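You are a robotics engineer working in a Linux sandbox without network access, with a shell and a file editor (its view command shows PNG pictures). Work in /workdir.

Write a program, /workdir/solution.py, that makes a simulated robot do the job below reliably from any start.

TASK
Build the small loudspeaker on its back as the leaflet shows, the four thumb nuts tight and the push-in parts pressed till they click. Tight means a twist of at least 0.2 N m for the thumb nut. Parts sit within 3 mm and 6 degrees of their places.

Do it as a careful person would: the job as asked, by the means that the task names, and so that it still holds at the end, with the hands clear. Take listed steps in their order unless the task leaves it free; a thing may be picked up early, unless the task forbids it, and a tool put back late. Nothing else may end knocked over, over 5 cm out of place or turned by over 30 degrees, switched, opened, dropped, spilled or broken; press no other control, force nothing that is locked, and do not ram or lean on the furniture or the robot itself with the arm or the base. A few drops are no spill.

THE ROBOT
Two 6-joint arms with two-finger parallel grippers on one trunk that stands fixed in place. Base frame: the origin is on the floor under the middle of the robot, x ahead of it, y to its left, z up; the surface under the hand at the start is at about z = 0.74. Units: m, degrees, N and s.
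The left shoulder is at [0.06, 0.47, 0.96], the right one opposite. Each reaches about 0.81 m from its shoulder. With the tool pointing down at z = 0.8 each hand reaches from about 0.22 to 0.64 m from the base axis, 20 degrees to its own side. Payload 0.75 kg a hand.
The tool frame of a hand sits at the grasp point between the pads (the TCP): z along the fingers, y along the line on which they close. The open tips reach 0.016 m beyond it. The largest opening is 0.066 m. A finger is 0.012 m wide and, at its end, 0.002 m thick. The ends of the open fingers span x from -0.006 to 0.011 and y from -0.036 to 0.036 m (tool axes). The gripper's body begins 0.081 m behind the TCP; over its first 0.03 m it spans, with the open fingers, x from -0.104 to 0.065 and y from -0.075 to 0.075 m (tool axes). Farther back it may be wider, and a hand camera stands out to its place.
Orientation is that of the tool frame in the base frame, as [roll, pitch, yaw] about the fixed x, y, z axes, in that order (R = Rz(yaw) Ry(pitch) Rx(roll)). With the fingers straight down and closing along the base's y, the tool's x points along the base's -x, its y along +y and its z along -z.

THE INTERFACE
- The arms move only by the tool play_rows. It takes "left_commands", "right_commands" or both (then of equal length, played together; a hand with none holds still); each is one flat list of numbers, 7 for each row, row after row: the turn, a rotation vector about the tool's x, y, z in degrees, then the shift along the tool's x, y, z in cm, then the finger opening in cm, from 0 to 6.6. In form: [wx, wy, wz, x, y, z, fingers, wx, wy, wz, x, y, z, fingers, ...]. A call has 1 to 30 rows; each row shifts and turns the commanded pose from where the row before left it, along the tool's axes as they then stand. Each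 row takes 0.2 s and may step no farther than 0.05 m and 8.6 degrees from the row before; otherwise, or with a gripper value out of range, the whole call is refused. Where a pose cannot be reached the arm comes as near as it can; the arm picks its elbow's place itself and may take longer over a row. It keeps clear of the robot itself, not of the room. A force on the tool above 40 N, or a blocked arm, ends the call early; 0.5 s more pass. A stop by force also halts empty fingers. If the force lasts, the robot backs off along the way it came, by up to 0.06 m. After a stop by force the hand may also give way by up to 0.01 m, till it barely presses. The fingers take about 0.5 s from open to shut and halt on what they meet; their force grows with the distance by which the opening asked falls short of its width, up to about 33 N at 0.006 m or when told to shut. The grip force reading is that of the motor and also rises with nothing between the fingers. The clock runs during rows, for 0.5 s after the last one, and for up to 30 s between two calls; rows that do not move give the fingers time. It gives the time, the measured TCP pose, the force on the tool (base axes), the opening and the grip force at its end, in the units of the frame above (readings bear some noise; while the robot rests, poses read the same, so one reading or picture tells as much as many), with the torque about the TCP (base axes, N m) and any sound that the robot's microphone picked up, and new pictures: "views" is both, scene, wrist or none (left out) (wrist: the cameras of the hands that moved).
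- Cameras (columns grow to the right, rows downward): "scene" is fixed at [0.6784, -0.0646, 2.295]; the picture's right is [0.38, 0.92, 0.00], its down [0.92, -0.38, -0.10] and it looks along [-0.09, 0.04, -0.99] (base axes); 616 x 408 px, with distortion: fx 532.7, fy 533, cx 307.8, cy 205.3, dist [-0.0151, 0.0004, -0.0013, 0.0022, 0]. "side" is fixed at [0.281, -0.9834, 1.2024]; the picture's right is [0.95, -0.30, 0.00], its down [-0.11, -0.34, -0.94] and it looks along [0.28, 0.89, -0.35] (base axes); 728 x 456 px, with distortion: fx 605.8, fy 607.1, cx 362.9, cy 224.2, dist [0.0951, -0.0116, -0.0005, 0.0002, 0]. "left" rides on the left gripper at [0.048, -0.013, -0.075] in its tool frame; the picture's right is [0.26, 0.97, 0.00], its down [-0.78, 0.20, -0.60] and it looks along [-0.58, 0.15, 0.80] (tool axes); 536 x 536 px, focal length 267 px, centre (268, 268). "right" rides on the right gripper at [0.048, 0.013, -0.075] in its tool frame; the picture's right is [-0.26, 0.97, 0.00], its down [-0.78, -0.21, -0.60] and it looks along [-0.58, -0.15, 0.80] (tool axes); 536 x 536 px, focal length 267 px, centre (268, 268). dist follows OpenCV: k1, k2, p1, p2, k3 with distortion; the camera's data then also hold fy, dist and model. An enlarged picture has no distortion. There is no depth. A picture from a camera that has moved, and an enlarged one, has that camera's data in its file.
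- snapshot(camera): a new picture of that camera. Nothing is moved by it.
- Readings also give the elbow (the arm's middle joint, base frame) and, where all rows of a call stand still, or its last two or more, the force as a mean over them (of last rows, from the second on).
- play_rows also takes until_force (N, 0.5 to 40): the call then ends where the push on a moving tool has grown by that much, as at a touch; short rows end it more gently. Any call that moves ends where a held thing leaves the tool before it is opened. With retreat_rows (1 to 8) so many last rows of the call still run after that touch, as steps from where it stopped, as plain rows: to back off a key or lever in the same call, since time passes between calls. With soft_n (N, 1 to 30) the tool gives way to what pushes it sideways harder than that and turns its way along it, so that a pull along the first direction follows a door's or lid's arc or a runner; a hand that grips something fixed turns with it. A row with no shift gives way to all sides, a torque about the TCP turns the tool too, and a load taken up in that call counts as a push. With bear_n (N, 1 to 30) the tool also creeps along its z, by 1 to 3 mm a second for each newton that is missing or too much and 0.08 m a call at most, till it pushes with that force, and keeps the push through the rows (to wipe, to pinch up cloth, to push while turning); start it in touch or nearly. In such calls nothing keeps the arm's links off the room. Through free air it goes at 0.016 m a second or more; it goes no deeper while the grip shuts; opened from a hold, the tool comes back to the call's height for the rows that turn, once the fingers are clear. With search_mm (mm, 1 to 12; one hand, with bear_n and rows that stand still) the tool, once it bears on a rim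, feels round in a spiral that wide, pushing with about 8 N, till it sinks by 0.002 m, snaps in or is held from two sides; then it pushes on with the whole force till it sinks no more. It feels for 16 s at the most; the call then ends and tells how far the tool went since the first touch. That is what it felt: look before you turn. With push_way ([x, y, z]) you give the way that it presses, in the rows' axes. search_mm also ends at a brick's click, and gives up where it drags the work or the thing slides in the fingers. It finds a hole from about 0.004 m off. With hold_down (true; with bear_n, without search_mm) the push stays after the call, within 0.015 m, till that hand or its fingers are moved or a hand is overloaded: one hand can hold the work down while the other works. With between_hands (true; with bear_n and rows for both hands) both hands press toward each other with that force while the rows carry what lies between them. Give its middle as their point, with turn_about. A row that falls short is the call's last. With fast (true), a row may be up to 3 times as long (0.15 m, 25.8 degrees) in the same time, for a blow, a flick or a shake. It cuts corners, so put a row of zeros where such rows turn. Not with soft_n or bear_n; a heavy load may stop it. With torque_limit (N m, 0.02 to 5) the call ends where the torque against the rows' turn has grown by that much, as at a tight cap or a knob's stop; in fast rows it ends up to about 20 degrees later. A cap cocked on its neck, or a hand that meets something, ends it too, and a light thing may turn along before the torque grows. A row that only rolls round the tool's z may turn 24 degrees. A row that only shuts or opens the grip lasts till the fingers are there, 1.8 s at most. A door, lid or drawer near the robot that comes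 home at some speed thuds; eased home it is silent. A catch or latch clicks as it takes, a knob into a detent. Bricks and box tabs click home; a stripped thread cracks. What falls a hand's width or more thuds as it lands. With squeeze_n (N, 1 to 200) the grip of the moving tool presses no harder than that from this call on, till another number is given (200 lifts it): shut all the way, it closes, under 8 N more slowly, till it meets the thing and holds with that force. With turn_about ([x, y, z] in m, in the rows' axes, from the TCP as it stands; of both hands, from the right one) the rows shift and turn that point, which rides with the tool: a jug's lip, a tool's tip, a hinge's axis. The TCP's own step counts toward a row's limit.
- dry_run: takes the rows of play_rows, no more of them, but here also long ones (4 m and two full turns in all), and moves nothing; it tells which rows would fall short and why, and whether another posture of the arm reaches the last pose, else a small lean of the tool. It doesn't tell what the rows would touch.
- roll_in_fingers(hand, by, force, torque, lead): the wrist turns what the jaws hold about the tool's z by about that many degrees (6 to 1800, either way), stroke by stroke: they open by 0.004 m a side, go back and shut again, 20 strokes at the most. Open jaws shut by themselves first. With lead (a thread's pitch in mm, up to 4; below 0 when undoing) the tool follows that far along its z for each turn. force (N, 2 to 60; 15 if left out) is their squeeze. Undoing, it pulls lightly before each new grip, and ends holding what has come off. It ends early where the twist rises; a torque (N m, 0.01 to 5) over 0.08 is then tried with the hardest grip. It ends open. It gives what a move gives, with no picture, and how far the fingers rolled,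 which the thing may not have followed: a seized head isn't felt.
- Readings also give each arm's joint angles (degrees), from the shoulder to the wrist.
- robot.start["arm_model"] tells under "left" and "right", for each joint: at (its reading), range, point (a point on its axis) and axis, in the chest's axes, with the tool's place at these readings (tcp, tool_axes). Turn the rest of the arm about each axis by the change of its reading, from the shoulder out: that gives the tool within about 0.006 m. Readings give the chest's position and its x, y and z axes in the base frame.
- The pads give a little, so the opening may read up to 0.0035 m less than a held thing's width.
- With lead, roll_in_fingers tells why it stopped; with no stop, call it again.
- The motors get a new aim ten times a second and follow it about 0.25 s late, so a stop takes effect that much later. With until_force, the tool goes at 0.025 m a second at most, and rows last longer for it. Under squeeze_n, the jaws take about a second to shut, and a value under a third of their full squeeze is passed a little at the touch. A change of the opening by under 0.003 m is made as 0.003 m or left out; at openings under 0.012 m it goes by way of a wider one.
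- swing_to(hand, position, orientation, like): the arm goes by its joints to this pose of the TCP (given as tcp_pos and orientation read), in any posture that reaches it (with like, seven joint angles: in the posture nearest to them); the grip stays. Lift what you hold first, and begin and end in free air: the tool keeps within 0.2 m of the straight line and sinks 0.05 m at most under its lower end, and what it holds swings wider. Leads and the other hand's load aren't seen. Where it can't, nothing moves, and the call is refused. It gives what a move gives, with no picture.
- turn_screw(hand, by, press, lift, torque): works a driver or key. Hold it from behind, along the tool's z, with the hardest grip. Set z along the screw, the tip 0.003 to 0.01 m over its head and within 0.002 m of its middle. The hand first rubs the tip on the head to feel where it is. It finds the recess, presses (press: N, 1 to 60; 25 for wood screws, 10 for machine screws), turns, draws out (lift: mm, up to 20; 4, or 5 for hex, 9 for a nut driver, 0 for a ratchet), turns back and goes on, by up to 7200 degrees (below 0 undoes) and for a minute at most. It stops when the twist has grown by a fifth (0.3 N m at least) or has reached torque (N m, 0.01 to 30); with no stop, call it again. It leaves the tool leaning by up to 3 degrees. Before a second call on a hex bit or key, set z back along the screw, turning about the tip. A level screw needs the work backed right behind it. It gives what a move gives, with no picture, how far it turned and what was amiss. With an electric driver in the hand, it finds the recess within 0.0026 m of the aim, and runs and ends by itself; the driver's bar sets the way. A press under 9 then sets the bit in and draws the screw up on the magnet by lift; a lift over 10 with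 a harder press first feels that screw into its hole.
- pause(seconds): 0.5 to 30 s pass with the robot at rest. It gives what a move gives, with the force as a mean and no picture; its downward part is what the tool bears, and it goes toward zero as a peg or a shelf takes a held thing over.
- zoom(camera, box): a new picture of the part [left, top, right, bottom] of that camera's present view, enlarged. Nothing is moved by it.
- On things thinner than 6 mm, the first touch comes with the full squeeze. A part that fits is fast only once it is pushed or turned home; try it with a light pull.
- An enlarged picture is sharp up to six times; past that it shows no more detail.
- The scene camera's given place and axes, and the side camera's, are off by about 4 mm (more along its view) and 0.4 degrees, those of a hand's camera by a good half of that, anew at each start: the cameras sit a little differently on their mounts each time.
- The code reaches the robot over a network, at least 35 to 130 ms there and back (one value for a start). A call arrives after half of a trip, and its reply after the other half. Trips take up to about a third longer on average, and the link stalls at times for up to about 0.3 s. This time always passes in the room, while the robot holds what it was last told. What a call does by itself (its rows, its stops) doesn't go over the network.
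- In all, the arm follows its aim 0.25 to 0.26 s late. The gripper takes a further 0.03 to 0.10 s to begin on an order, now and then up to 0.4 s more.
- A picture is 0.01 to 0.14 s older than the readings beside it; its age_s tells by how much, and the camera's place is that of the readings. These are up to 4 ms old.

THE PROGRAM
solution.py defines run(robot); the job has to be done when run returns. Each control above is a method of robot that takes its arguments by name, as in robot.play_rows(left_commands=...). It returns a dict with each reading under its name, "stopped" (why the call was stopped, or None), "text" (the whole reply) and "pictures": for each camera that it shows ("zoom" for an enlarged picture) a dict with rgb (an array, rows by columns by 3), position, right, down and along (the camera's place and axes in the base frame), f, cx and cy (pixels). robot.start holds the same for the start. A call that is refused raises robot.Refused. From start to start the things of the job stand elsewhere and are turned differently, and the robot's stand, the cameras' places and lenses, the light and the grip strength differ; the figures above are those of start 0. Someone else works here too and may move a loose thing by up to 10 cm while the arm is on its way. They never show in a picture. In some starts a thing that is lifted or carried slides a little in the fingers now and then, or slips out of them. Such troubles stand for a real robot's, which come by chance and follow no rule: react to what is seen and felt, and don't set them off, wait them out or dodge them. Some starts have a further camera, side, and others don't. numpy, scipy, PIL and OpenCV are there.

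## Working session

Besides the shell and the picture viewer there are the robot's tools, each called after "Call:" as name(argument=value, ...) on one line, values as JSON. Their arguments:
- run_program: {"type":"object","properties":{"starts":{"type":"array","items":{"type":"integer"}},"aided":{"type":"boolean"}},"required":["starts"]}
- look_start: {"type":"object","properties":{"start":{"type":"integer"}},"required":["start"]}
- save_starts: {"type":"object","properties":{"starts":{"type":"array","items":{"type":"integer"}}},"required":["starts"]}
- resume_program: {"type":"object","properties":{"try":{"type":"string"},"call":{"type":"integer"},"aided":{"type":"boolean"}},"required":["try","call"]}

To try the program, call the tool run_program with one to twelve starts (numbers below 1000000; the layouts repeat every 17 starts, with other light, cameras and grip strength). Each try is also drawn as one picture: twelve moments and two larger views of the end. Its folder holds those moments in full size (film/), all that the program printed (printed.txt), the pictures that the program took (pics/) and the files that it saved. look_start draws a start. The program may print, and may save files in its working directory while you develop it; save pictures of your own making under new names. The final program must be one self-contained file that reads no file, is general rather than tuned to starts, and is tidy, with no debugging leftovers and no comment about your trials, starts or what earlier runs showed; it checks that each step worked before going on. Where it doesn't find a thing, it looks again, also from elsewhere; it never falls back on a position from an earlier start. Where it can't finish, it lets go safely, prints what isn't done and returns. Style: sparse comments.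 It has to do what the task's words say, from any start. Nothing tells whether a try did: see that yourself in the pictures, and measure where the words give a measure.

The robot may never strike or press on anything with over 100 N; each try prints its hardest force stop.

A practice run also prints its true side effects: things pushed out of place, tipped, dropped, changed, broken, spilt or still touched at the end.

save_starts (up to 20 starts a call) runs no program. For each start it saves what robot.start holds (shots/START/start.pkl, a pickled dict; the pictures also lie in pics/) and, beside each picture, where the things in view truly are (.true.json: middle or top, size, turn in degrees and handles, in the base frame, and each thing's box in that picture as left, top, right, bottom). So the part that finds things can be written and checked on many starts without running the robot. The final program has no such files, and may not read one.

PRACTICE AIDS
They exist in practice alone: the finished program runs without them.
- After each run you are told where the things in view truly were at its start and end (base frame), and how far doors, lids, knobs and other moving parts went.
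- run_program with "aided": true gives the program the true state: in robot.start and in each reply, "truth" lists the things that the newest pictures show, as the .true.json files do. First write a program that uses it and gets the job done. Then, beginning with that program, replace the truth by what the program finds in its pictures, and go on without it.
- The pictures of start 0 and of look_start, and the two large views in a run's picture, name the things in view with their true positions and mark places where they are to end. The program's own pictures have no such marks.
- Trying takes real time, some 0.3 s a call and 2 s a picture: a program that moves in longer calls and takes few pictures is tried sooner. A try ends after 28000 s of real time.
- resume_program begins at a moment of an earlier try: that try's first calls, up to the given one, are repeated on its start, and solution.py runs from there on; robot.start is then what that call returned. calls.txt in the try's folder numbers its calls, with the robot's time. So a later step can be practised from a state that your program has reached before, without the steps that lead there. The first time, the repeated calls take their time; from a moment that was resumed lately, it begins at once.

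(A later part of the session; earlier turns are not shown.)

```bash
cd /workdir && cat src/f_arm.py src/g_plan.py
```

```text
# ---------------------------------------------------------------- moving the arms

STILL = [0] * 6


class Arm:
    """One arm. Its methods take and give true poses; the errors of its readings are in offsets and mount."""

    # Every descent starts with the joints set off like this, so that their friction always acts the same way.
    PRELOAD = np.radians([0.6, 0, -2.2, 1.2, 2.2, 1.5])
    GIVE = np.radians([0, 0.42, 0.4, 0, 0.8, 0])  # of each joint, per N m

    def __init__(self, robot, side):
        self.robot, self.side, self.shoulder = robot, side, SHOULDER[side]
        self.opening, self.parked, self.clicks = 0.066, False, 0
        self.load = self.hold = self.taken = self.grasp = self.origin = None
        self.hear(robot.start)
        self.command = self.reading
        self.mount = self.stated_mount = inv(self.reading) @ camera_pose(robot.start["pictures"][side])
        self.offsets, self.lead = np.zeros(6), np.radians([-0.1, -0.3, 0.1, -0.1, -0.3, -0.2])

    def hear(self, reply):
        """Takes in a reply; tells whether the call ended early."""
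        turned = Rotation.from_euler("xyz", reply[self.side + "_orientation"], degrees=True)
        self.reading = pose(reply[self.side + "_tcp_pos"], turned.as_matrix())
        self.gap, self.twist = reply[self.side + "_finger_gap"], -reply[self.side + "_ft_torque"][2]
        self.clicks += "click" in reply["text"].lower()
        log_call(self, reply)  #D
        stopped = bool(reply["stopped"]) or "now the measured one" in reply["text"]
        if stopped:
            self.command = self.reading
        if self.load and self.opening == 0 and self.gap < self.grasp.grip.width - 0.009:
            part, self.load = self.load, None
            raise Trouble(f"the {part.kind} slipped out of the fingers")
        return stopped

    @property
    def pose(self):
        return forward(self.side, inverse(self.side, self.reading) + self.offsets)[0]

    @property
    def weight(self):
        return WEIGHT.get(self.load.kind, 0) if self.load else 0

    def joints(self, T):
        return inverse(self.side, T) - self.offsets

    def sag(self, q):
        return self.GIVE * forward(self.side, q)[1][2] * self.weight

    def radius(self, p):
        return np.linalg.norm((p - self.shoulder)[..., :2], axis=-1)

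    def strain(self, T, weight=0):
        """How awkward a tool pose is for this arm; infinite where it is out of range."""
        q = self.joints(T)
        if (q < LIMITS[0]).any() or (q > LIMITS[1]).any() or self.radius(T[:3, 3] - WRIST * T[:3, 2]) < 0.25:
            return np.inf
        q = q / DEG
        stretch = (min(0, q[2] + 35) / 35) ** 2 + weight * (min(0, q[2] + 25) / 60) ** 2
        return stretch + (q[3] / 90) ** 2 + (max(0, abs(q[5]) - 110) / 100) ** 2

    def drawn_in(self, T):
        """The pose itself, or one nearer to the shoulder where it is too far."""
        w = T[:3, 3] - WRIST * T[:3, 2] - self.shoulder
        excess = norm(w[:2]) - np.sqrt((0.596 - 0.002 * self.weight) ** 2 - w[2] ** 2)
        return shifted(T, -level(bearing(w)) * max(excess, 0))

    def play(self, *legs):
        """Moves the commanded pose through legs of (pose, metres a row)."""
        rows = []
        for goal, step in legs:
            spin, shift = turn_of(self.command[:3, :3].T @ goal[:3, :3]), goal[:3, 3] - self.command[:3, 3]
            n = int(max(norm(shift) / step, norm(spin) / min(8 * DEG, 5 * step))) + 1
            rows += [[*spin / n / DEG, *shift / n * 100 @ self.command[:3, :3] @ turn(spin * k / n)] for k in range(n)]
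            self.command = goal
        for first in range(0, len(rows), 30):
            if self.send(rows[first:first + 30]):
                raise Stopped(f"the {self.side} arm was stopped")

    def send(self, rows, **options):
        flat = [float(x) for row in rows for x in (*row, self.opening * 100)]
        return self.hear(self.robot.play_rows(**{self.side + "_commands": flat}, **options))

    def set_fingers(self, opening, squeeze=200):
        self.opening = float(np.clip(opening, 0, 0.066))
        self.send([STILL], squeeze_n=squeeze)

    def aim(self, T):
        q = self.joints(T)
        return forward(self.side, q + self.lead + self.sag(q))[0]

    def swing(self, T):
        q, sign = self.joints(T), -1 if self.side == "left" else 1
        q = q + self.sag(q)
        self.command, self.parked = forward(self.side, q)[0], False
        like = np.insert(q / DEG * (sign, 1, 1, sign, 1, sign) + (0, 0, 90, 0, 0, 0), 2, 0)
        angles = Rotation.from_matrix(self.command[:3, :3]).as_euler("xyz", degrees=True)
        if self.hear(self.robot.swing_to(hand=self.side, position=self.command[:3, 3].tolist(),
                                         orientation=angles.tolist(), like=like.tolist())):
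            raise Stopped(f"the {self.side} arm was stopped")

    def creep(self, T):
        """Like swing, but slowly."""
        way = np.linspace(inverse(self.side, self.command), inverse(self.side, self.aim(T)), 9)
        self.parked = False
        self.play(*((forward(self.side, q)[0], 0.02) for q in way[1:]))

    def rise(self, height):
        """Lifts the tool straight up by at least this much."""
        goal = self.reading[2, 3] + height
        for _ in range(4):
            missing = goal - self.reading[2, 3]
            if missing > 0.002:
                slack = max(0, self.reading[2, 3] - self.command[2, 3] + 0.018 + 0.003 * self.weight)
                top = self.drawn_in(shifted(self.command, EZ * (missing + slack)))
                self.play((top, 0.015 if self.weight else 0.025))

    def descend(self, T, height=0.035, learning=0.8):
        """Comes down to a pose from above, and learns by how much the joints trail."""
        goal = self.aim(T)
        top = forward(self.side, inverse(self.side, self.drawn_in(shifted(goal, EZ * height))) + self.PRELOAD)[0]
        self.play((top, 0.03), (shifted(goal, EZ * 0.4 * height), 0.012), (goal, 0.006))
        miss, q = offset(self.pose, T), inverse(self.side, self.reading)
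        trail = np.clip(inverse(self.side, self.command) - q - self.sag(q), -3 * DEG, 3 * DEG)
        self.lead = self.lead + learning * (trail - self.lead)
        log("descend miss", *mmdeg(miss), "lead", (self.lead / DEG).round(1))  #D
        return miss

    def sink(self, depth, step=0.004):
        self.play((shifted(self.command, -EZ * depth), step))

    def bear(self, force, rows, **options):
        """Pushes straight down, then lets the push off."""
        self.send([STILL] * rows, bear_n=force, push_way=(-self.pose[2, :3]).tolist(), **options)
        self.swing(self.pose)

    def roll(self, angle, step, shift=(0, 0, 0), **options):
        """Turns the last joint to this angle; tells whether the twist ended the turn."""
        by = angle - inverse(self.side, self.command)[5] / DEG
        n = min(int(abs(by) / step) + 1, 28)
        by = np.clip(by, -n * step, n * step)
        first = [0, 0, 0, *np.multiply(shift, 100) @ self.command[:3, :3]]
        self.command = shifted(self.command, shift) @ flat_pose(0, 0, 0, by * DEG)
        return self.send([first] + [[0, 0, by / n, 0, 0, 0]] * n, **options)

    def look(self):
        picture = self.robot.snapshot(camera=self.side)["pictures"][self.side]
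        self.reading = camera_pose(picture) @ inv(self.stated_mount)
        view = View(picture)
        self.place_view(view)
        return view

    def place_view(self, view):
        view.arm, view.camera, view.fingers = self, self.pose @ self.mount, [(fingers_shape(self.gap), self.pose)]


class Calibration:
    """A Kalman filter over both arms' joint offsets and camera mounts, the scene camera and the work."""

    SLOTS = {"left": (slice(0, 6), slice(6, 12)), "right": (slice(12, 18), slice(18, 24))}
    SCENE, WORK = slice(24, 30), slice(30, 36)

    def __init__(self, arms):
        self.arms, self.scene, self.work = arms, np.zeros(6), np.eye(4)
        arm = [np.diag(np.square(np.radians([1.5, 1, 1, 3, 1.5, 3]))), spread(2, 2, 2.5, 0.25, 0.25, 0.25)]
        self.cov = block_diag(*arm, *arm, spread(4, 4, 8, 0.4, 0.4, 0.4), spread(0, 0, 0.3, 0.05, 0.05, 0))

    def loosen(self, shift, twist):
        self.cov[self.WORK, self.WORK] += spread(shift, shift, 0, 0, 0, twist)

    def sensitivity(self, view, point):
        """How a thing at this point seems to move in a view with each of the errors."""
        H, from_camera = np.zeros((6, len(self.cov))), carry(point - view.camera[:3, 3])
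        if view.arm is None:
            H[:, self.SCENE] = -from_camera
        else:
            tool, J = forward(view.arm.side, inverse(view.arm.side, view.arm.pose))
            joints, mount = self.SLOTS[view.arm.side]
            H[:, joints], H[:, mount] = -carry(point - tool[:3, 3]) @ J, -from_camera @ both(tool[:3, :3])
        return H

    def doubt(self, view, point):
        H = self.sensitivity(view, point)
        return H @ self.cov @ H.T

    def learn(self, view, shape, T, H, noise, others, least):
        """Fits a shape that is expected at T and corrects the errors; gives its pose in the corrected view."""
        S = H @ self.cov @ H.T + noise
        fit = view.find(shape, T, S, others, least)
        if fit.quality < least:
            return None
        gain = self.cov @ H.T
        change = gain @ np.linalg.solve(S, offset(fit.pose, T))
        self.cov += np.diag((0.04 * change) ** 2) - gain @ np.linalg.solve(np.eye(6) + fit.info @ S, fit.info) @ gain.T
        self.cov = (self.cov + self.cov.T) / 2
        seen = inv(view.camera) @ fit.pose
        for arm in self.arms:
            joints, mount = self.SLOTS[arm.side]
            arm.offsets, arm.mount = arm.offsets + change[joints], nudged(arm.mount, change[mount])
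        self.scene, self.work = self.scene + change[self.SCENE], nudged(self.work, change[self.WORK])
        if view.arm is None:
            view.camera = nudged(view.camera, change[self.SCENE])
        else:
            view.arm.place_view(view)
            log("offsets", view.arm.side, (view.arm.offsets / DEG).round(1), mmdeg(offset(view.arm.mount, view.arm.stated_mount))[0])  #D
        return view.camera @ seen

    def see_work(self, view, shape, others, least=0.6):
        H = self.sensitivity(view, self.work[:3, 3])
        H[:, self.WORK] = np.eye(6)
        return self.learn(view, shape, self.work, H, spread(0.8, 0.8, 0.8, 0.25, 0.25, 0.25), others, least)

    def see_fingers(self, arm):
        view = arm.look()
        H, view.fingers = self.sensitivity(view, arm.pose[:3, 3]), []
        H[:, self.SLOTS[arm.side][0]] = 0
        noise = spread(0.3, 0.2, 0.3, 0.05, 0.05, 0.05)
        return self.learn(view, fingers_shape(arm.gap, False), arm.pose, H, noise, (), 0.85) is not None


# ---------------------------------------------------------------- planning

STAND = (0.19, 0.83)
ROOM = np.array([[0.21, -0.52], [0.68, 0.56]])
CELL = 0.004
TILTS = np.radians([0, -10, 10, -20, 20, -28, 28, -35, 35, -41, 41, -47, 47])
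REGRASP = 1.6


class Grasp:
    """An arm, a grip, and the tool's pose in the part's frame before and after the fingers shut."""

    def __init__(self, arm, grip, taking, tool, tilt, cost):
        self.arm, self.grip, self.taking, self.tool, self.tilt, self.cost = arm, grip, taking, tool, tilt, cost


def cheapest(options, surcharge, tries=400, slack=0.0):
    """Of (cost, option) pairs the best, or one within slack of it, with a surcharge that is slow to work out."""
    best = (np.inf, None)
    for cost, option in sorted(options, key=lambda o: o[0])[:tries]:
        if cost + slack >= best[0]:
            break
        best = min(best, (cost + surcharge(option), option), key=lambda o: o[0])
    return best


def outline_of(points):
    return cv2.convexHull(np.float32(points[:, :2]))[:, 0]


def glide(start, goal, share):
    """The cabinet's pose on its way over the table, clear of the robot's stand."""
    step = offset(goal, start) * share
    T = nudged(start, step * (1, 1, 0, 0, 0, 1))
    return shifted(T, EX * max(0, STAND[0] + 0.02 - apply(T, CLOUDS["cabinet"])[:, 0].min()))


class Bench:
    """What lies where, and how the hands can get at it."""

    def __init__(self, arms):
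        self.arms, self.parts, self.reserved = arms, [], None
        self.clutter, self.unseen = np.zeros((0, 2)), None

    def of_kind(self, kind):
        return [p for p in self.parts if p.kind == kind]

    def loose(self, kind=None):
        return [p for p in self.parts if p.seat is None and p.kind != "cabinet" and kind in (None, p.kind)]

    def others(self, view, *skip):
        """The bodies that may hide the first of these parts."""
        box = view.project(apply(skip[0].pose, skip[0].cloud))[0]
        seen = [(p, view.project(apply(p.pose, p.cloud))[0]) for p in self.parts if p not in skip]
        return [(p.shape, p.pose) for p, uv in seen if (uv.min(0) < box.max(0)).all() and (uv.max(0) > box.min(0)).all()]

    def clearance(self, X, skip):
        room = [0.06, np.maximum(X[:, 0] - STAND[0], X[:, 2] - STAND[1]).min()]
        for part in self.parts:
            near = X[np.linalg.norm(X - part.place, axis=1) < np.linalg.norm(part.cloud, axis=1).max() + 0.06]
            if part not in skip and len(near):
                room.append(part.shape.distance(apply(inv(part.pose), near)))
        return min(room)

    def crowding(self, T, opening, skip):
        X = apply(T, hand_cloud(opening))
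        room = min(self.clearance(X, skip), X[:len(BODY), 2].min() - TABLE - 0.006)
        return np.inf if room < 0.002 else (max(0, 0.016 - room) / 0.01) ** 2 + max(0, X[:, 1].max() - 0.61) * 30

    def grasps(self, part, arms):
        """All grasps within the arms' range, with a cost that leaves out how crowded they are."""
        found, up = [], part.pose[:3, 2] if part.upright else EZ
        across = unit(np.cross(EZ, part.pose[:3, 2]))
        for grip in GRIPS[part.kind] if part.upright else GRIPS_LYING.get(part.kind, ()):
            if part.upright:
                headings = range(0, 180, 15) if grip.heading is None else [grip.heading]
                lines = [part.pose[:3, :3] @ level(a * DEG) for a in headings]
            else:
                lines = [np.cross(across, EZ) if grip.heading == AXIAL else across]
            point = apply(part.pose, grip.point)
            for line, sign, tilt in itertools.product(lines, (-1, 1), TILTS[np.abs(TILTS) <= grip.lean]):
                y, z = sign * line, turn(line * tilt) @ -up
                R = np.c_[np.cross(y, z), y, z]
                T = pose(point - R @ (PAD * (part.kind != "nut", 1, 1)), R)
                T = shifted(T, EZ * max(0, TABLE + 0.002 - apply(T, FINGER_CLOUD)[:, 2].min()))
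                for arm, twist in itertools.product(arms, grip.skews):
                    taking = inv(part.pose) @ pose(point, turn(EZ * twist)) @ shifted(T, -point)
                    cost = arm.strain(part.pose @ taking, WEIGHT.get(part.kind, 0)) + abs(tilt) + grip.penalty + 3 * abs(twist)
                    if cost < np.inf:
                        found.append(Grasp(arm, grip, taking, inv(part.pose) @ T, tilt, cost))
        return found

    def grasp_crowding(self, part, grasp):
        return self.crowding(part.pose @ grasp.taking, grasp.grip.opening, [part])

    def varied_grasps(self, part):
        """The best few grasps for each arm and tilt."""
        every, chosen = sorted(self.grasps(part, self.arms), key=lambda g: g.cost), []
        for arm, tilt in itertools.product(self.arms, set(np.abs(TILTS))):
            alike = [g for g in every if g.arm is arm and abs(g.tilt) == tilt][:24]
            for grasp in alike:
                grasp.cost += self.grasp_crowding(part, grasp)
            chosen += sorted((g for g in alike if g.cost < np.inf), key=lambda g: g.cost)[:4]
        return chosen

    def seat_for(self, part, grasp, work, seat):
        """The cost of seating a part with this grasp, and its pose in the cabinet's frame."""
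        def options():
            for yaw in np.arange(0, 360, 15) if part.round else (0, 180) if part.kind == "block" else (0,):
                S = pose(seat, turn(EZ * yaw * DEG))
                T = work @ S @ grasp.tool
                outward = (S @ grasp.tool)[:2, 0] @ seat[:2] / 0.1
                high = shifted(T, EZ * (FIRST_TOUCH[part.kind] * MM - seat[2] + 0.008))
                yield grasp.arm.strain(high) + 0.4 * (1.3 - outward), S

        skip = [part, *self.of_kind("baffle")]
        return cheapest(options(), lambda S: min(2, 0.3 * self.crowding(work @ S @ grasp.tool, grasp.grip.opening, skip)))

    def direct(self, part, work, seat):
        """A grasp with which an arm can both take the part and seat it, or None."""
        if not part.upright:
            return None
        options = [(g.cost, g) for g in self.grasps(part, self.fitters(part.kind, work, seat)) if g.grip.penalty == g.tilt == 0]
        return cheapest(options, lambda g: self.grasp_crowding(part, g) + self.seat_for(part, g, work, seat)[0])[1]

    def fitters(self, kind, work, seat):
        reach = {arm: arm.radius(apply(work, seat + GRIPS[kind][0].point)) for arm in self.arms}
        return [arm for arm in self.arms if reach[arm] < max(0.578, min(reach.values()) + 1e-6)]

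    def free_room(self, skip):
        """Gives a function that tells how far points on the table are from the nearest thing."""
        def cells(p):
            return np.round((p[..., :2] - ROOM[0] + 0.1) / CELL).astype(np.int32)

        free = np.ones(cells(ROOM[1] + 0.1)[::-1], np.uint8)
        for part in self.parts:
            if part is not skip:
                corners = cells(outline_of(apply(part.pose, part.cloud)))
                cv2.fillConvexPoly(free, corners, 0)
                cv2.polylines(free, [corners], True, 0, 9 if part.kind == "cabinet" else 1)
        at = cells(self.clutter)
        at = at[((at >= 0) & (at < free.shape[::-1])).all(1)]
        free[at[:, 1], at[:, 0]] = 0
        if self.unseen is not None and skip.kind != "baffle":
            cv2.fillConvexPoly(free, cells(self.unseen), 0)
        if self.reserved is not None:
            cv2.fillConvexPoly(free, cells(self.reserved), 0)
            cv2.polylines(free, [cells(self.reserved)], True, 0, 9)
        distance = cv2.distanceTransform(free, cv2.DIST_L2, 5) * CELL

        def room(p):
            at = np.clip(cells(p), 0, np.array(free.shape[::-1]) - 1)
            inside = ((p[..., :2] > ROOM[0]) & (p[..., :2] < ROOM[1])).all(-1)
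            return distance[at[..., 1], at[..., 0]] * inside

        return room

    def work_left(self, p, axis, fitters):
        """How much more handling a part needs that rests at p with its axis pointing this way."""
        def fetch(r):
            near = (np.clip(r - 0.51, 0, None) / 0.07) ** 2 + (np.clip(0.33 - r, 0, None) / 0.05) ** 2
            return np.where(r < 0.565, near, REGRASP * (1 + (r > 0.67)) + 6 * (r - 0.5))

        if axis[2] > 0.9:
            return np.min([fetch(arm.radius(p)) for arm in fitters], axis=0)
        return REGRASP + np.min([fetch(arm.radius(p + 0.17 * axis)) + 0.5 * REGRASP * (arm not in fitters)
                                 + (unit((arm.shoulder - p)[..., :2]) @ axis[:2]) ** 2 for arm in self.arms], axis=0)

    def relay(self, part, fitters):
        """A grasp and a resting pose on the table from which the part is easier to fit; None if there is none."""
        grasps, room = self.varied_grasps(part), self.free_room(part)
        spots = np.array([(x, y, 0) for x in np.arange(0.23, 0.66, 0.015) for y in np.arange(-0.5, 0.55, 0.015)])
        stood = pose(EZ * TABLE, turn_onto(part.pose[:3, 2], EZ) @ part.pose[:3, :3])
        options, now = [], self.work_left(part.place, part.pose[:3, 2], fitters)
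        for rest, yaw in itertools.product([stood] + [shifted(part.pose, -part.place * (1, 1, 0))] * (not part.upright),
                                           np.radians(np.arange(0, 360, 20))):
            rest = flat_pose(0, 0, 0, yaw) @ rest
            rim = outline_of(apply(rest, part.cloud))
            rim = np.vstack([rim * k + np.roll(rim, 1, axis=0) * (1 - k) for k in np.arange(0, 1, 0.1 if len(rim) < 12 else 1)])
            gap = room(spots[:, None, :2] + np.vstack([rim, rim / 2])).min(1)
            left = self.work_left(spots, rest[:3, 2], fitters)
            tried = sum(np.linalg.norm((spots - p)[:, :2], axis=1) < 0.04 for p in part.visited)
            cost = (np.where(gap > 0.012, (np.clip(0.045 - gap, 0, None) / 0.03) ** 2, np.inf) + left
                    + 5 * (left > max(now - 1, 0.8)) + tried + np.linalg.norm((spots - part.place)[:, :2], axis=1))
            for grasp in grasps:
                T = rest @ grasp.tool
                wrist = spots + T[:3, 3] - WRIST * T[:3, 2] - grasp.arm.shoulder
                far = np.linalg.norm(wrist, axis=1)
                total = cost + np.where((far < 0.594) & (far > 0.3), (np.clip(far - 0.56, 0, None) / 0.05) ** 2, np.inf)
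                if T[2, 2] < -0.55:
                    for k in np.argsort(total)[:24:3]:
                        options.append((total[k] + grasp.cost, (grasp, shifted(rest, spots[k]))))

        def next_grasp(rest):
            moved = Part(part.kind, rest)
            if moved.upright:
                last = self.work_left(moved.place, EZ, fitters) < REGRASP
                useful = [g for g in self.grasps(moved, fitters if last else self.arms) if g.grip.penalty == last * g.tilt == 0]
            else:
                useful = [g for g in self.grasps(moved, self.arms) if g.tool[2, 2] < -0.55]
            crowding = cheapest([(g.cost, g) for g in useful],
                                lambda g: self.crowding(rest @ g.taking, g.grip.opening, [part]), 12)[0]
            return min(3, 0.3 * crowding)

        def surcharge(option):
            grasp, rest = option
            cost = grasp.arm.strain(rest @ grasp.tool, WEIGHT.get(part.kind, 0))
            if cost < np.inf:
                cost += self.crowding(rest @ grasp.tool, grasp.grip.opening, [part])
            if cost < np.inf:
                key = rest.round(3).tobytes()
                onward[key] = onward[key] if key in onward else next_grasp(rest)
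                cost += onward[key]
            return cost

        onward = {}
        return cheapest(options, surcharge, 1500, 0.35)[1]

    def site(self, cabinet):
        """Where the cabinet should stand so that the hands reach all its seats from straight above."""
        def reach_cost(arm, p):
            r = arm.radius(p)
            return np.inf if r > 0.572 else (max(0, r - 0.53) / 0.05) ** 2

        owners = {kind: [min(self.arms, key=lambda arm: arm.radius(p.place)) for p in self.loose(kind)] for kind in GRIPS}

        def fitting_cost(T):
            total = 0
            for kind, seat in SEATS:
                handover = 5 * REGRASP if kind == "baffle" else REGRASP
                point = apply(T, np.array(seat) * MM + GRIPS[kind][0].point)
                total += min(reach_cost(arm, point) + handover * np.mean([o is not arm for o in owners[kind]] or [0])
                             for arm in self.arms)
            return total

        options = [(fitting_cost(cabinet.pose) - REGRASP, cabinet.pose)]
        for yaw, y in itertools.product(np.radians([90, 270]), np.arange(-0.2, 0.2, 0.01)):
            T = flat_pose(0, y, TABLE, yaw)
            T = shifted(T, EX * (STAND[0] + 0.025 - apply(T, cabinet.cloud)[:, 0].min()))
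            options.append((fitting_cost(T) + 1.5 * abs(offset(T, cabinet.pose)[5]), T))

        def surcharge(T):
            return sum(10 if p.kind == "baffle" else 0.7 * REGRASP for p in self.in_the_way(self.swept(cabinet, T)))

        return cheapest(options, surcharge)[1]

    def swept(self, cabinet, goal):
        return outline_of(np.vstack([apply(glide(cabinet.pose, goal, k), cabinet.cloud) for k in np.linspace(0, 1, 7)]))

    def in_the_way(self, area):
        def near(part):
            rim = outline_of(apply(part.pose, part.cloud))
            return max(cv2.pointPolygonTest(area, p.tolist(), True) for p in rim) > -0.012

        return [part for part in self.loose() if near(part)]

    def haul(self, cabinet, goal):
        """The grasp on a wall that takes the cabinet farthest toward its site, and the poses on that way."""
        way = [glide(cabinet.pose, goal, k) for k in np.linspace(0, 1, 11)]
        options = []
        for grasp in self.grasps(cabinet, self.arms):
            strains = list(itertools.takewhile(np.isfinite, (grasp.arm.strain(T @ grasp.tool) for T in way)))
            if len(strains) > 1:
                options.append((grasp.cost + 1.5 * max(strains) + 0.6 * (len(way) - len(strains)), (grasp, way[:len(strains)])))
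        return cheapest(options, lambda o: max(self.crowding(T @ o[0].tool, 0.03, [cabinet]) for T in o[1][::2]))[1]
```

```bash
cd /workdir && cat src/h_survey.py src/z_debug.py build.py x0.py
```

```text
# ---------------------------------------------------------------- finding the parts

AREA = np.array([[0.17, -0.76], [0.95, 0.72]])
# Largest first: how many there are of each part, and by which angles it may lie tipped.
STOCK = {"baffle": (1, [0]), "woofer": (1, [0]), "board": (1, [0]), "vent": (2, [85, 0]), "tweeter": (1, [0]),
         "block": (2, [0]), "nut": (4, [0]), "knob": (1, [0])}
LEAST_WORTH = {"block": 1.12, "vent": 1.1, "nut": 0.85}
GLARES = (0, (90, 110, 70), (100, 145, 190))


def flattened(tiles, eye, area):
    """Views from one place, joined into one that looks straight down, 1 mm to a pixel."""
    size = np.round((area[1] - area[0])[::-1] / MM).astype(int)
    centre = (area[1] - eye[:2])[::-1] / MM
    view = View({"rgb": np.zeros((*size[::-1], 3)), "f": (eye[2] - TABLE) / MM, "cx": centre[0], "cy": centre[1]},
                pose(eye, np.array([-EY, -EX, -EZ]).T))
    ground = view.on_plane(np.indices(size).T.reshape(-1, 2), TABLE)
    total, weight = np.zeros_like(view.rgb), np.full(view.rgb.shape[:2], 1e-6, np.float32)
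    for tile in tiles:
        at = np.float32(tile.project(ground)[0]).reshape(*weight.shape, 2)
        share = np.clip(np.minimum(at, tile.size - 1 - at).min(2), 0, 12)
        total += cv2.remap(tile.rgb, at, None, cv2.INTER_LINEAR) * share[..., None]
        weight += share
    view.rgb = total / weight[..., None]
    return view


def overhead_view(robot, correction):
    """The whole table, from enlarged pictures of the scene camera."""
    whole = View(robot.start["pictures"]["scene"])
    eye = whole.camera[:3, 3] + correction[:3]
    ground = np.array([(x, y, TABLE) for x in np.linspace(*AREA[:, 0], 60) for y in np.linspace(*AREA[:, 1], 110)])
    uv = whole.project(ground)[0]
    low, high = np.maximum(uv.min(0) - 4, 0).astype(int), np.minimum(uv.max(0) + 4, whole.size).astype(int)
    magnify = norm(eye - ground.mean(0)) / whole.f / (1.15 * MM)
    cuts = [np.linspace(a, b, int(np.ceil((b - a) * magnify / n)) + 1) for a, b, n in zip(low, high, whole.size)]
    tiles = []
    for (left, right), (top, bottom) in itertools.product(*(zip(c, c[1:]) for c in cuts)):
        if ((uv > (left, top)) & (uv < (right, bottom))).all(1).mean() > 0.002:
            box = np.clip([left - 4, top - 4, right + 4, bottom + 4], 0, np.tile(whole.size, 2)).astype(int)
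            picture = robot.zoom(camera="scene", box=box.tolist())["pictures"]["zoom"]
            tiles.append(View(picture, nudged(camera_pose(picture), correction)))
    return flattened(tiles, eye, AREA)


def resting(kind, tilt, height=0.0):
    """The pose of a part that rests with its middle above the origin, tipped by this angle."""
    T = pose(R=turn(EY * tilt * DEG))
    X = apply(T, CLOUDS[kind])
    return shifted(T, np.r_[-(X.min(0) + X.max(0))[:2] / 2, TABLE + height - X[:, 2].min()])


def tones(ratio):
    """Lightness and two hues of colours that are given as multiples of the table's."""
    mix = np.float32([[0.33, 0.33, 0.33], [2.2, -2.2, 0], [0.7, 0.7, -1.4]])
    return np.log(np.clip(ratio, 0.12, None), dtype=np.float32) @ mix.T


class Survey:
    """Finds parts in a flattened view by matching their likenesses, then their edges."""

    def __init__(self, view):
        self.view = view
        small = np.log(view.rgb[::4, ::4] + 4)
        middle = small[small.shape[0] // 4:, small.shape[1] // 8:-small.shape[1] // 8]
        middle = middle[middle[..., 0] > middle[..., 2] + 0.25]
        wood = np.median(middle - middle.mean(1, keepdims=True), axis=0)
        woody = np.linalg.norm(small - small.mean(2, keepdims=True) - wood, axis=2) < 0.16
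        woody = np.float32(woody & (small.mean(2) > np.median(middle.mean(1)) - 0.5))[..., None]
        ground = sum(w * cv2.GaussianBlur(np.dstack([small * woody, woody]), (0, 0), s) for s, w in ((7, 1), (35, 0.02)))
        ground = cv2.resize(np.exp(ground[..., :3] / (ground[..., 3:] + 1e-9)), tuple(view.size))
        self.tones = tones((view.rgb + 4) / ground)
        self.woody = cv2.resize(woody, tuple(view.size))
        self.maps = {cell: cv2.blur(self.tones, (cell, cell))[::cell, ::cell] for cell in (1, 2, 4)}
        self.explained = np.zeros(view.rgb.shape[:2], np.uint8)

    def pixels(self, kind, T):
        return outline_of(self.view.project(apply(T, CLOUDS[kind]))[0])

    def match(self, kind, T, reach, count=1):
        """Slides a part's likeness by up to reach (rows, columns); gives the best (score, pose) pairs."""
        uv = self.pixels(kind, T)
        cell = 4 if np.ptp(uv, axis=0).max() > 200 else 2 if kind not in ("nut", "knob") else 1
        low, high = ((uv.min(0) - 6) // cell).astype(int), ((uv.max(0) + 6) // cell).astype(int) + 2
        grid = np.indices(high - low).T
        colour = self.view.render((grid + low).reshape(-1, 2) * cell, [(SHAPES[kind], T)])[1]
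        margin = np.array(reach[::-1]) // cell
        frame = np.float32([[1, 0, margin[0] - low[0]], [0, 1, margin[1] - low[1]]])
        patch = cv2.warpAffine(self.maps[cell], frame, tuple(high - low + 2 * margin), flags=cv2.INTER_NEAREST)
        power = cv2.matchTemplate(patch ** 2, np.ones((*grid.shape[:2], 3), np.float32), cv2.TM_CCORR)
        brass, score = np.linalg.norm(colour - BRASS, axis=1, keepdims=True) < 20, 0
        for glare in GLARES if kind == "nut" else (0,):
            likeness = cv2.GaussianBlur(tones((colour + brass * glare) / WOOD).reshape(*grid.shape[:2], 3), (0, 0), 0.6)
            own = (likeness ** 2).sum()
            cross = cv2.matchTemplate(patch, likeness, cv2.TM_CCORR)
            score = np.maximum(score, cross / np.sqrt((power + 0.1 * own) * own / 1.1))
        nearness = (self.view.camera[2, 3] - apply(T, CLOUDS[kind].mean(0))[2]) / self.view.f
        found = []
        for _ in range(count):
            _, best, _, at = cv2.minMaxLoc(score)
            du, dv = (at - margin) * cell * nearness
            found.append((best, shifted(T, (-dv, -du, 0))))
            cv2.circle(score, at, int(max(high - low) * 0.5), 0, -1)
        return found

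    def plausible(self, kind, T):
        """Whether a part would lie here on bare table, clear of what has been found already."""
        body, ring = np.zeros((2, *self.explained.shape), np.uint8)
        corners = np.int32(self.pixels(kind, T))
        cv2.polylines(ring, [corners], True, 1, 50)
        cv2.fillConvexPoly(body, corners, 1)
        ring = (ring > body) & (self.explained == 0)
        return body.any() and ring.any() and self.explained[body > 0].mean() < 0.45 and self.woody[ring].mean() > 0.45

    def candidates(self, kind, rest, count):
        span = 0 if abs(rest[2, 2]) > 0.99 and not SHAPES[kind].boxes else 180 if kind == "block" else 360
        step = 10 if kind in ("cabinet", "baffle") else 20
        (width, height), found, tried, places = self.view.size, [], [], []
        strips = self.view.on_plane([(width * k / 6, height / 2) for k in (1, 3, 5)], TABLE)
        for (x, y, _), yaw in itertools.product(strips, range(0, span + (not span), step)):
            T = flat_pose(x, y, 0, yaw * DEG) @ rest
            found += self.match(kind, T, (height // 2 - 24, width // 6 + 12), 2 * count + (2 if span else 8))
        for score, T in sorted(found, key=lambda f: -f[0]):
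            place = T @ inv(rest)
            if score > 0.3 and len(places) < 2 * count + 2 and all(norm(place[:3, 3] - p) > 0.025 for p in tried):
                tried.append(place[:3, 3])
                if self.plausible(kind, T):
                    places.append(place)
        return [self.refine(kind, place, rest, span) for place in places]

    def refine(self, kind, place, rest, span):
        """The best pose near a place, with its worth; a part's two ends are told apart here."""
        results = []
        for flip in (0, 180) if span == 360 else (0,):
            score, T = max((self.match(kind, place @ flat_pose(0, 0, 0, (flip + a) * DEG) @ rest, (16, 16))[0]
                            for a in ((-10, -5, 0, 5, 10) if span else (0,))), key=lambda f: f[0])
            cov = spread(4, 4, 4, 3, 3, 3) if kind == "baffle" else spread(3, 3, 0.3, 0.2, 0.2, 4)
            fit = self.view.fit(SHAPES[kind], T, cov, reach=8 if SHAPES[kind].boxes else 4)
            results.append((score + 0.5 * fit.quality, fit.pose))
        log("cand", kind, results[0][1][:2, 3], [np.round(r[0], 2) for r in results])  #D
        return max(results, key=lambda r: r[0])

    def explain(self, part):
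        cv2.fillConvexPoly(self.explained, np.int32(self.pixels(part.kind, part.pose)), 1)

    def find(self, kind, count, tilts, height=0.0):
        found = [pair for tilt in tilts for pair in self.candidates(kind, resting(kind, tilt, height), count)]
        parts = []
        for worth, T in sorted(found, key=lambda f: -f[0]):
            if worth > LEAST_WORTH.get(kind, 1.0) and len(parts) < count and self.plausible(kind, T):
                parts.append(Part(kind, T))
                self.explain(parts[-1])
                log("found", kind, T[:3, 3], T[:3, 2], round(worth, 2))  #D
        return parts

    def clutter(self):
        """Points on the table that show edges of other things."""
        smooth = cv2.GaussianBlur(self.tones[..., 0], (0, 0), 1.5)
        known = cv2.dilate(self.explained, cv2.getStructuringElement(cv2.MORPH_ELLIPSE, (41, 41)))
        _, labels, stats, _ = cv2.connectedComponentsWithStats(np.uint8((np.hypot(*np.gradient(smooth)) > 0.025) > known))
        edges = (labels > 0) & (stats[labels, cv2.CC_STAT_AREA] > 120)
        return self.view.on_plane(np.argwhere(edges[::2, ::2])[:, ::-1] * 2, TABLE)[:, :2]


import pickle, time, base64, traceback
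np.set_printoptions(precision=3, suppress=True, linewidth=200)
FITS, CALLS = [], [0]
LOG = []
def log(*a):
    LOG.append(' '.join(str(np.round(x, 3) if isinstance(x, (float, np.ndarray)) else x) for x in (CALLS[0], *a)))
def flush():
    open('log.txt', 'w').write('\n'.join(LOG) + '\n'); pickle.dump(FITS, open('fits.pkl', 'wb'))
def register():
    import sys, types
    m = sys.modules['sol'] = types.ModuleType('sol')
    for k, v in list(globals().items()):
        if isinstance(v, type) and v.__module__ == __name__: v.__module__ = 'sol'; setattr(m, k, v)
def resume(robot):
    register()
    if not RESUME: return None
    job = pickle.loads(base64.b64decode(RESUME[1])); CALLS[0] = RESUME[0]; attach(job, robot); return job
def log_fit(view, shape, prior, fit, others):
    name = lambda s: ([k for k, v in SHAPES.items() if v is s] + ['fingers'])[0]
    d = offset(fit.pose, prior)
    log('fit', len(FITS), name(shape), 'q', round(fit.quality, 2), 'n', fit.count, *mmdeg(d))
    FITS.append(dict(call=CALLS[0], key=view.key, camera=view.camera, kind=name(shape), prior=prior, pose=fit.pose, quality=fit.quality,
                     gap=view.arm.gap if view.arm else None, tool=view.arm.pose if view.arm else None, others=[(name(s), T) for s, T in others]))
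KIND = {'speaker cabinet': 'cabinet', 'damping block': 'block', 'speaker baffle': 'baffle', 'crossover board': 'board', 'thumb nut': 'nut', 'woofer': 'woofer', 'tweeter': 'tweeter', 'bass vent': 'vent', 'level knob': 'knob'}
def truepose(t):
    k = KIND[t['name']]; c = np.array(t['centre'])
    if t['tilt'] > 45:
        R = turn(EZ * (t['yaw'] + 180) * DEG) @ turn(EY * t['tilt'] * DEG); return pose(c - R[:, 2] * t['size'][2] / 2, R)
    return flat_pose(c[0], c[1], c[2] - t['size'][2] / 2 if k == 'baffle' else t['foot_top_z'][0], t['yaw'] * DEG)
class Counted:
    def __init__(s, robot): s.robot, s.start, s.Refused, s.truth = robot, robot.start, robot.Refused, robot.start.get('truth')
    def __getattr__(s, n):
        def f(**kw):
            CALLS[0] += 1
            r = getattr(s.robot, n)(**kw)
            if r.get('truth'): s.truth = r['truth']
            return r
        return f
def checkpoint(job, tag):
    robot = job.robot
    for o in (job, *job.arms): o.robot = None
    for p in job.bench.parts: p.shape = None
    pickle.dump(job, open(f'ck_{CALLS[0]}.pkl', 'wb'))
    attach(job, robot)
    log('CHECKPOINT', tag); flush()
def attach(job, robot):
    for o in (job, *job.arms): o.robot = robot
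    for p in job.bench.parts: p.shape = SHAPES[p.kind]
def truth_of(job, kind, near=None):
    L = [t for t in job.robot.truth or [] if KIND.get(t['name']) == kind]
    if near is not None: L = sorted(L, key=lambda t: norm(t['centre'] - near))[:1]
    for t in L: log('TRUTH', kind, t['centre'], t['yaw'], t['tilt'], t['foot_top_z'])
def mmdeg(d): return [' '.join('%.1f' % x for x in v).join('[]') for v in (d[:3] * 1000, d[3:] / DEG)]
def log_call(arm, r):
    extra = [l for l in r['text'].splitlines() if not l.startswith(('left_', 'right_', 'chest', 'time_s')) or len(l) > 90]
    extra = [l for l in extra if 'joints allow' not in l and l.strip()]
    log('call', arm.side[0], r['time_s'], (arm.reading[:3, 3] * 1000).round(1), round(arm.gap * 1000, 1), r[arm.side + '_ft_force'], r[arm.side + '_ft_torque'][2], r[arm.side + '_joint angles'][-1], *extra)

def run(robot):
    robot = Counted(robot); t0 = time.process_time()
    job = resume(robot) or Job(robot)
    try:
        try: job.build()
        except Trouble as trouble: print(f"Not done ({trouble}): " + ", ".join(kind for kind, _ in SEATS[job.done:]))
        checkpoint(job, 'end')
        job.leave()
    except Exception: log(traceback.format_exc()); print(traceback.format_exc()[-300:])
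    print('troubles', sum('TROUBLE' in l for l in LOG), 'cpu', round(time.process_time() - t0))
    flush()
"""build.py [dev patch file] [ck=path]: makes solution.py; with no argument, the final one."""
import sys,glob,re,base64
args=sys.argv[1:]
src=''.join(open(f).read() for f in sorted(glob.glob('/workdir/src/[a-y]_*.py')))
if args:
    src+=open('/workdir/src/z_debug.py').read()
    ck=[a[3:] for a in args if a.startswith('ck=')]
    src+='\nRESUME=%r\n'%((int(re.findall(r'ck_(\d+)',ck[0])[0]),base64.b64encode(open(ck[0],'rb').read())) if ck else None,)
    for a in args:
        if not a.startswith('ck='): src+='\n'+open(a).read()
else: src=''.join(l for l in src.splitlines(True) if not l.rstrip().endswith('#D'))
open('/workdir/solution.py','w').write(src); compile(src,'solution.py','exec'); print(len(src.splitlines()),'lines')
```

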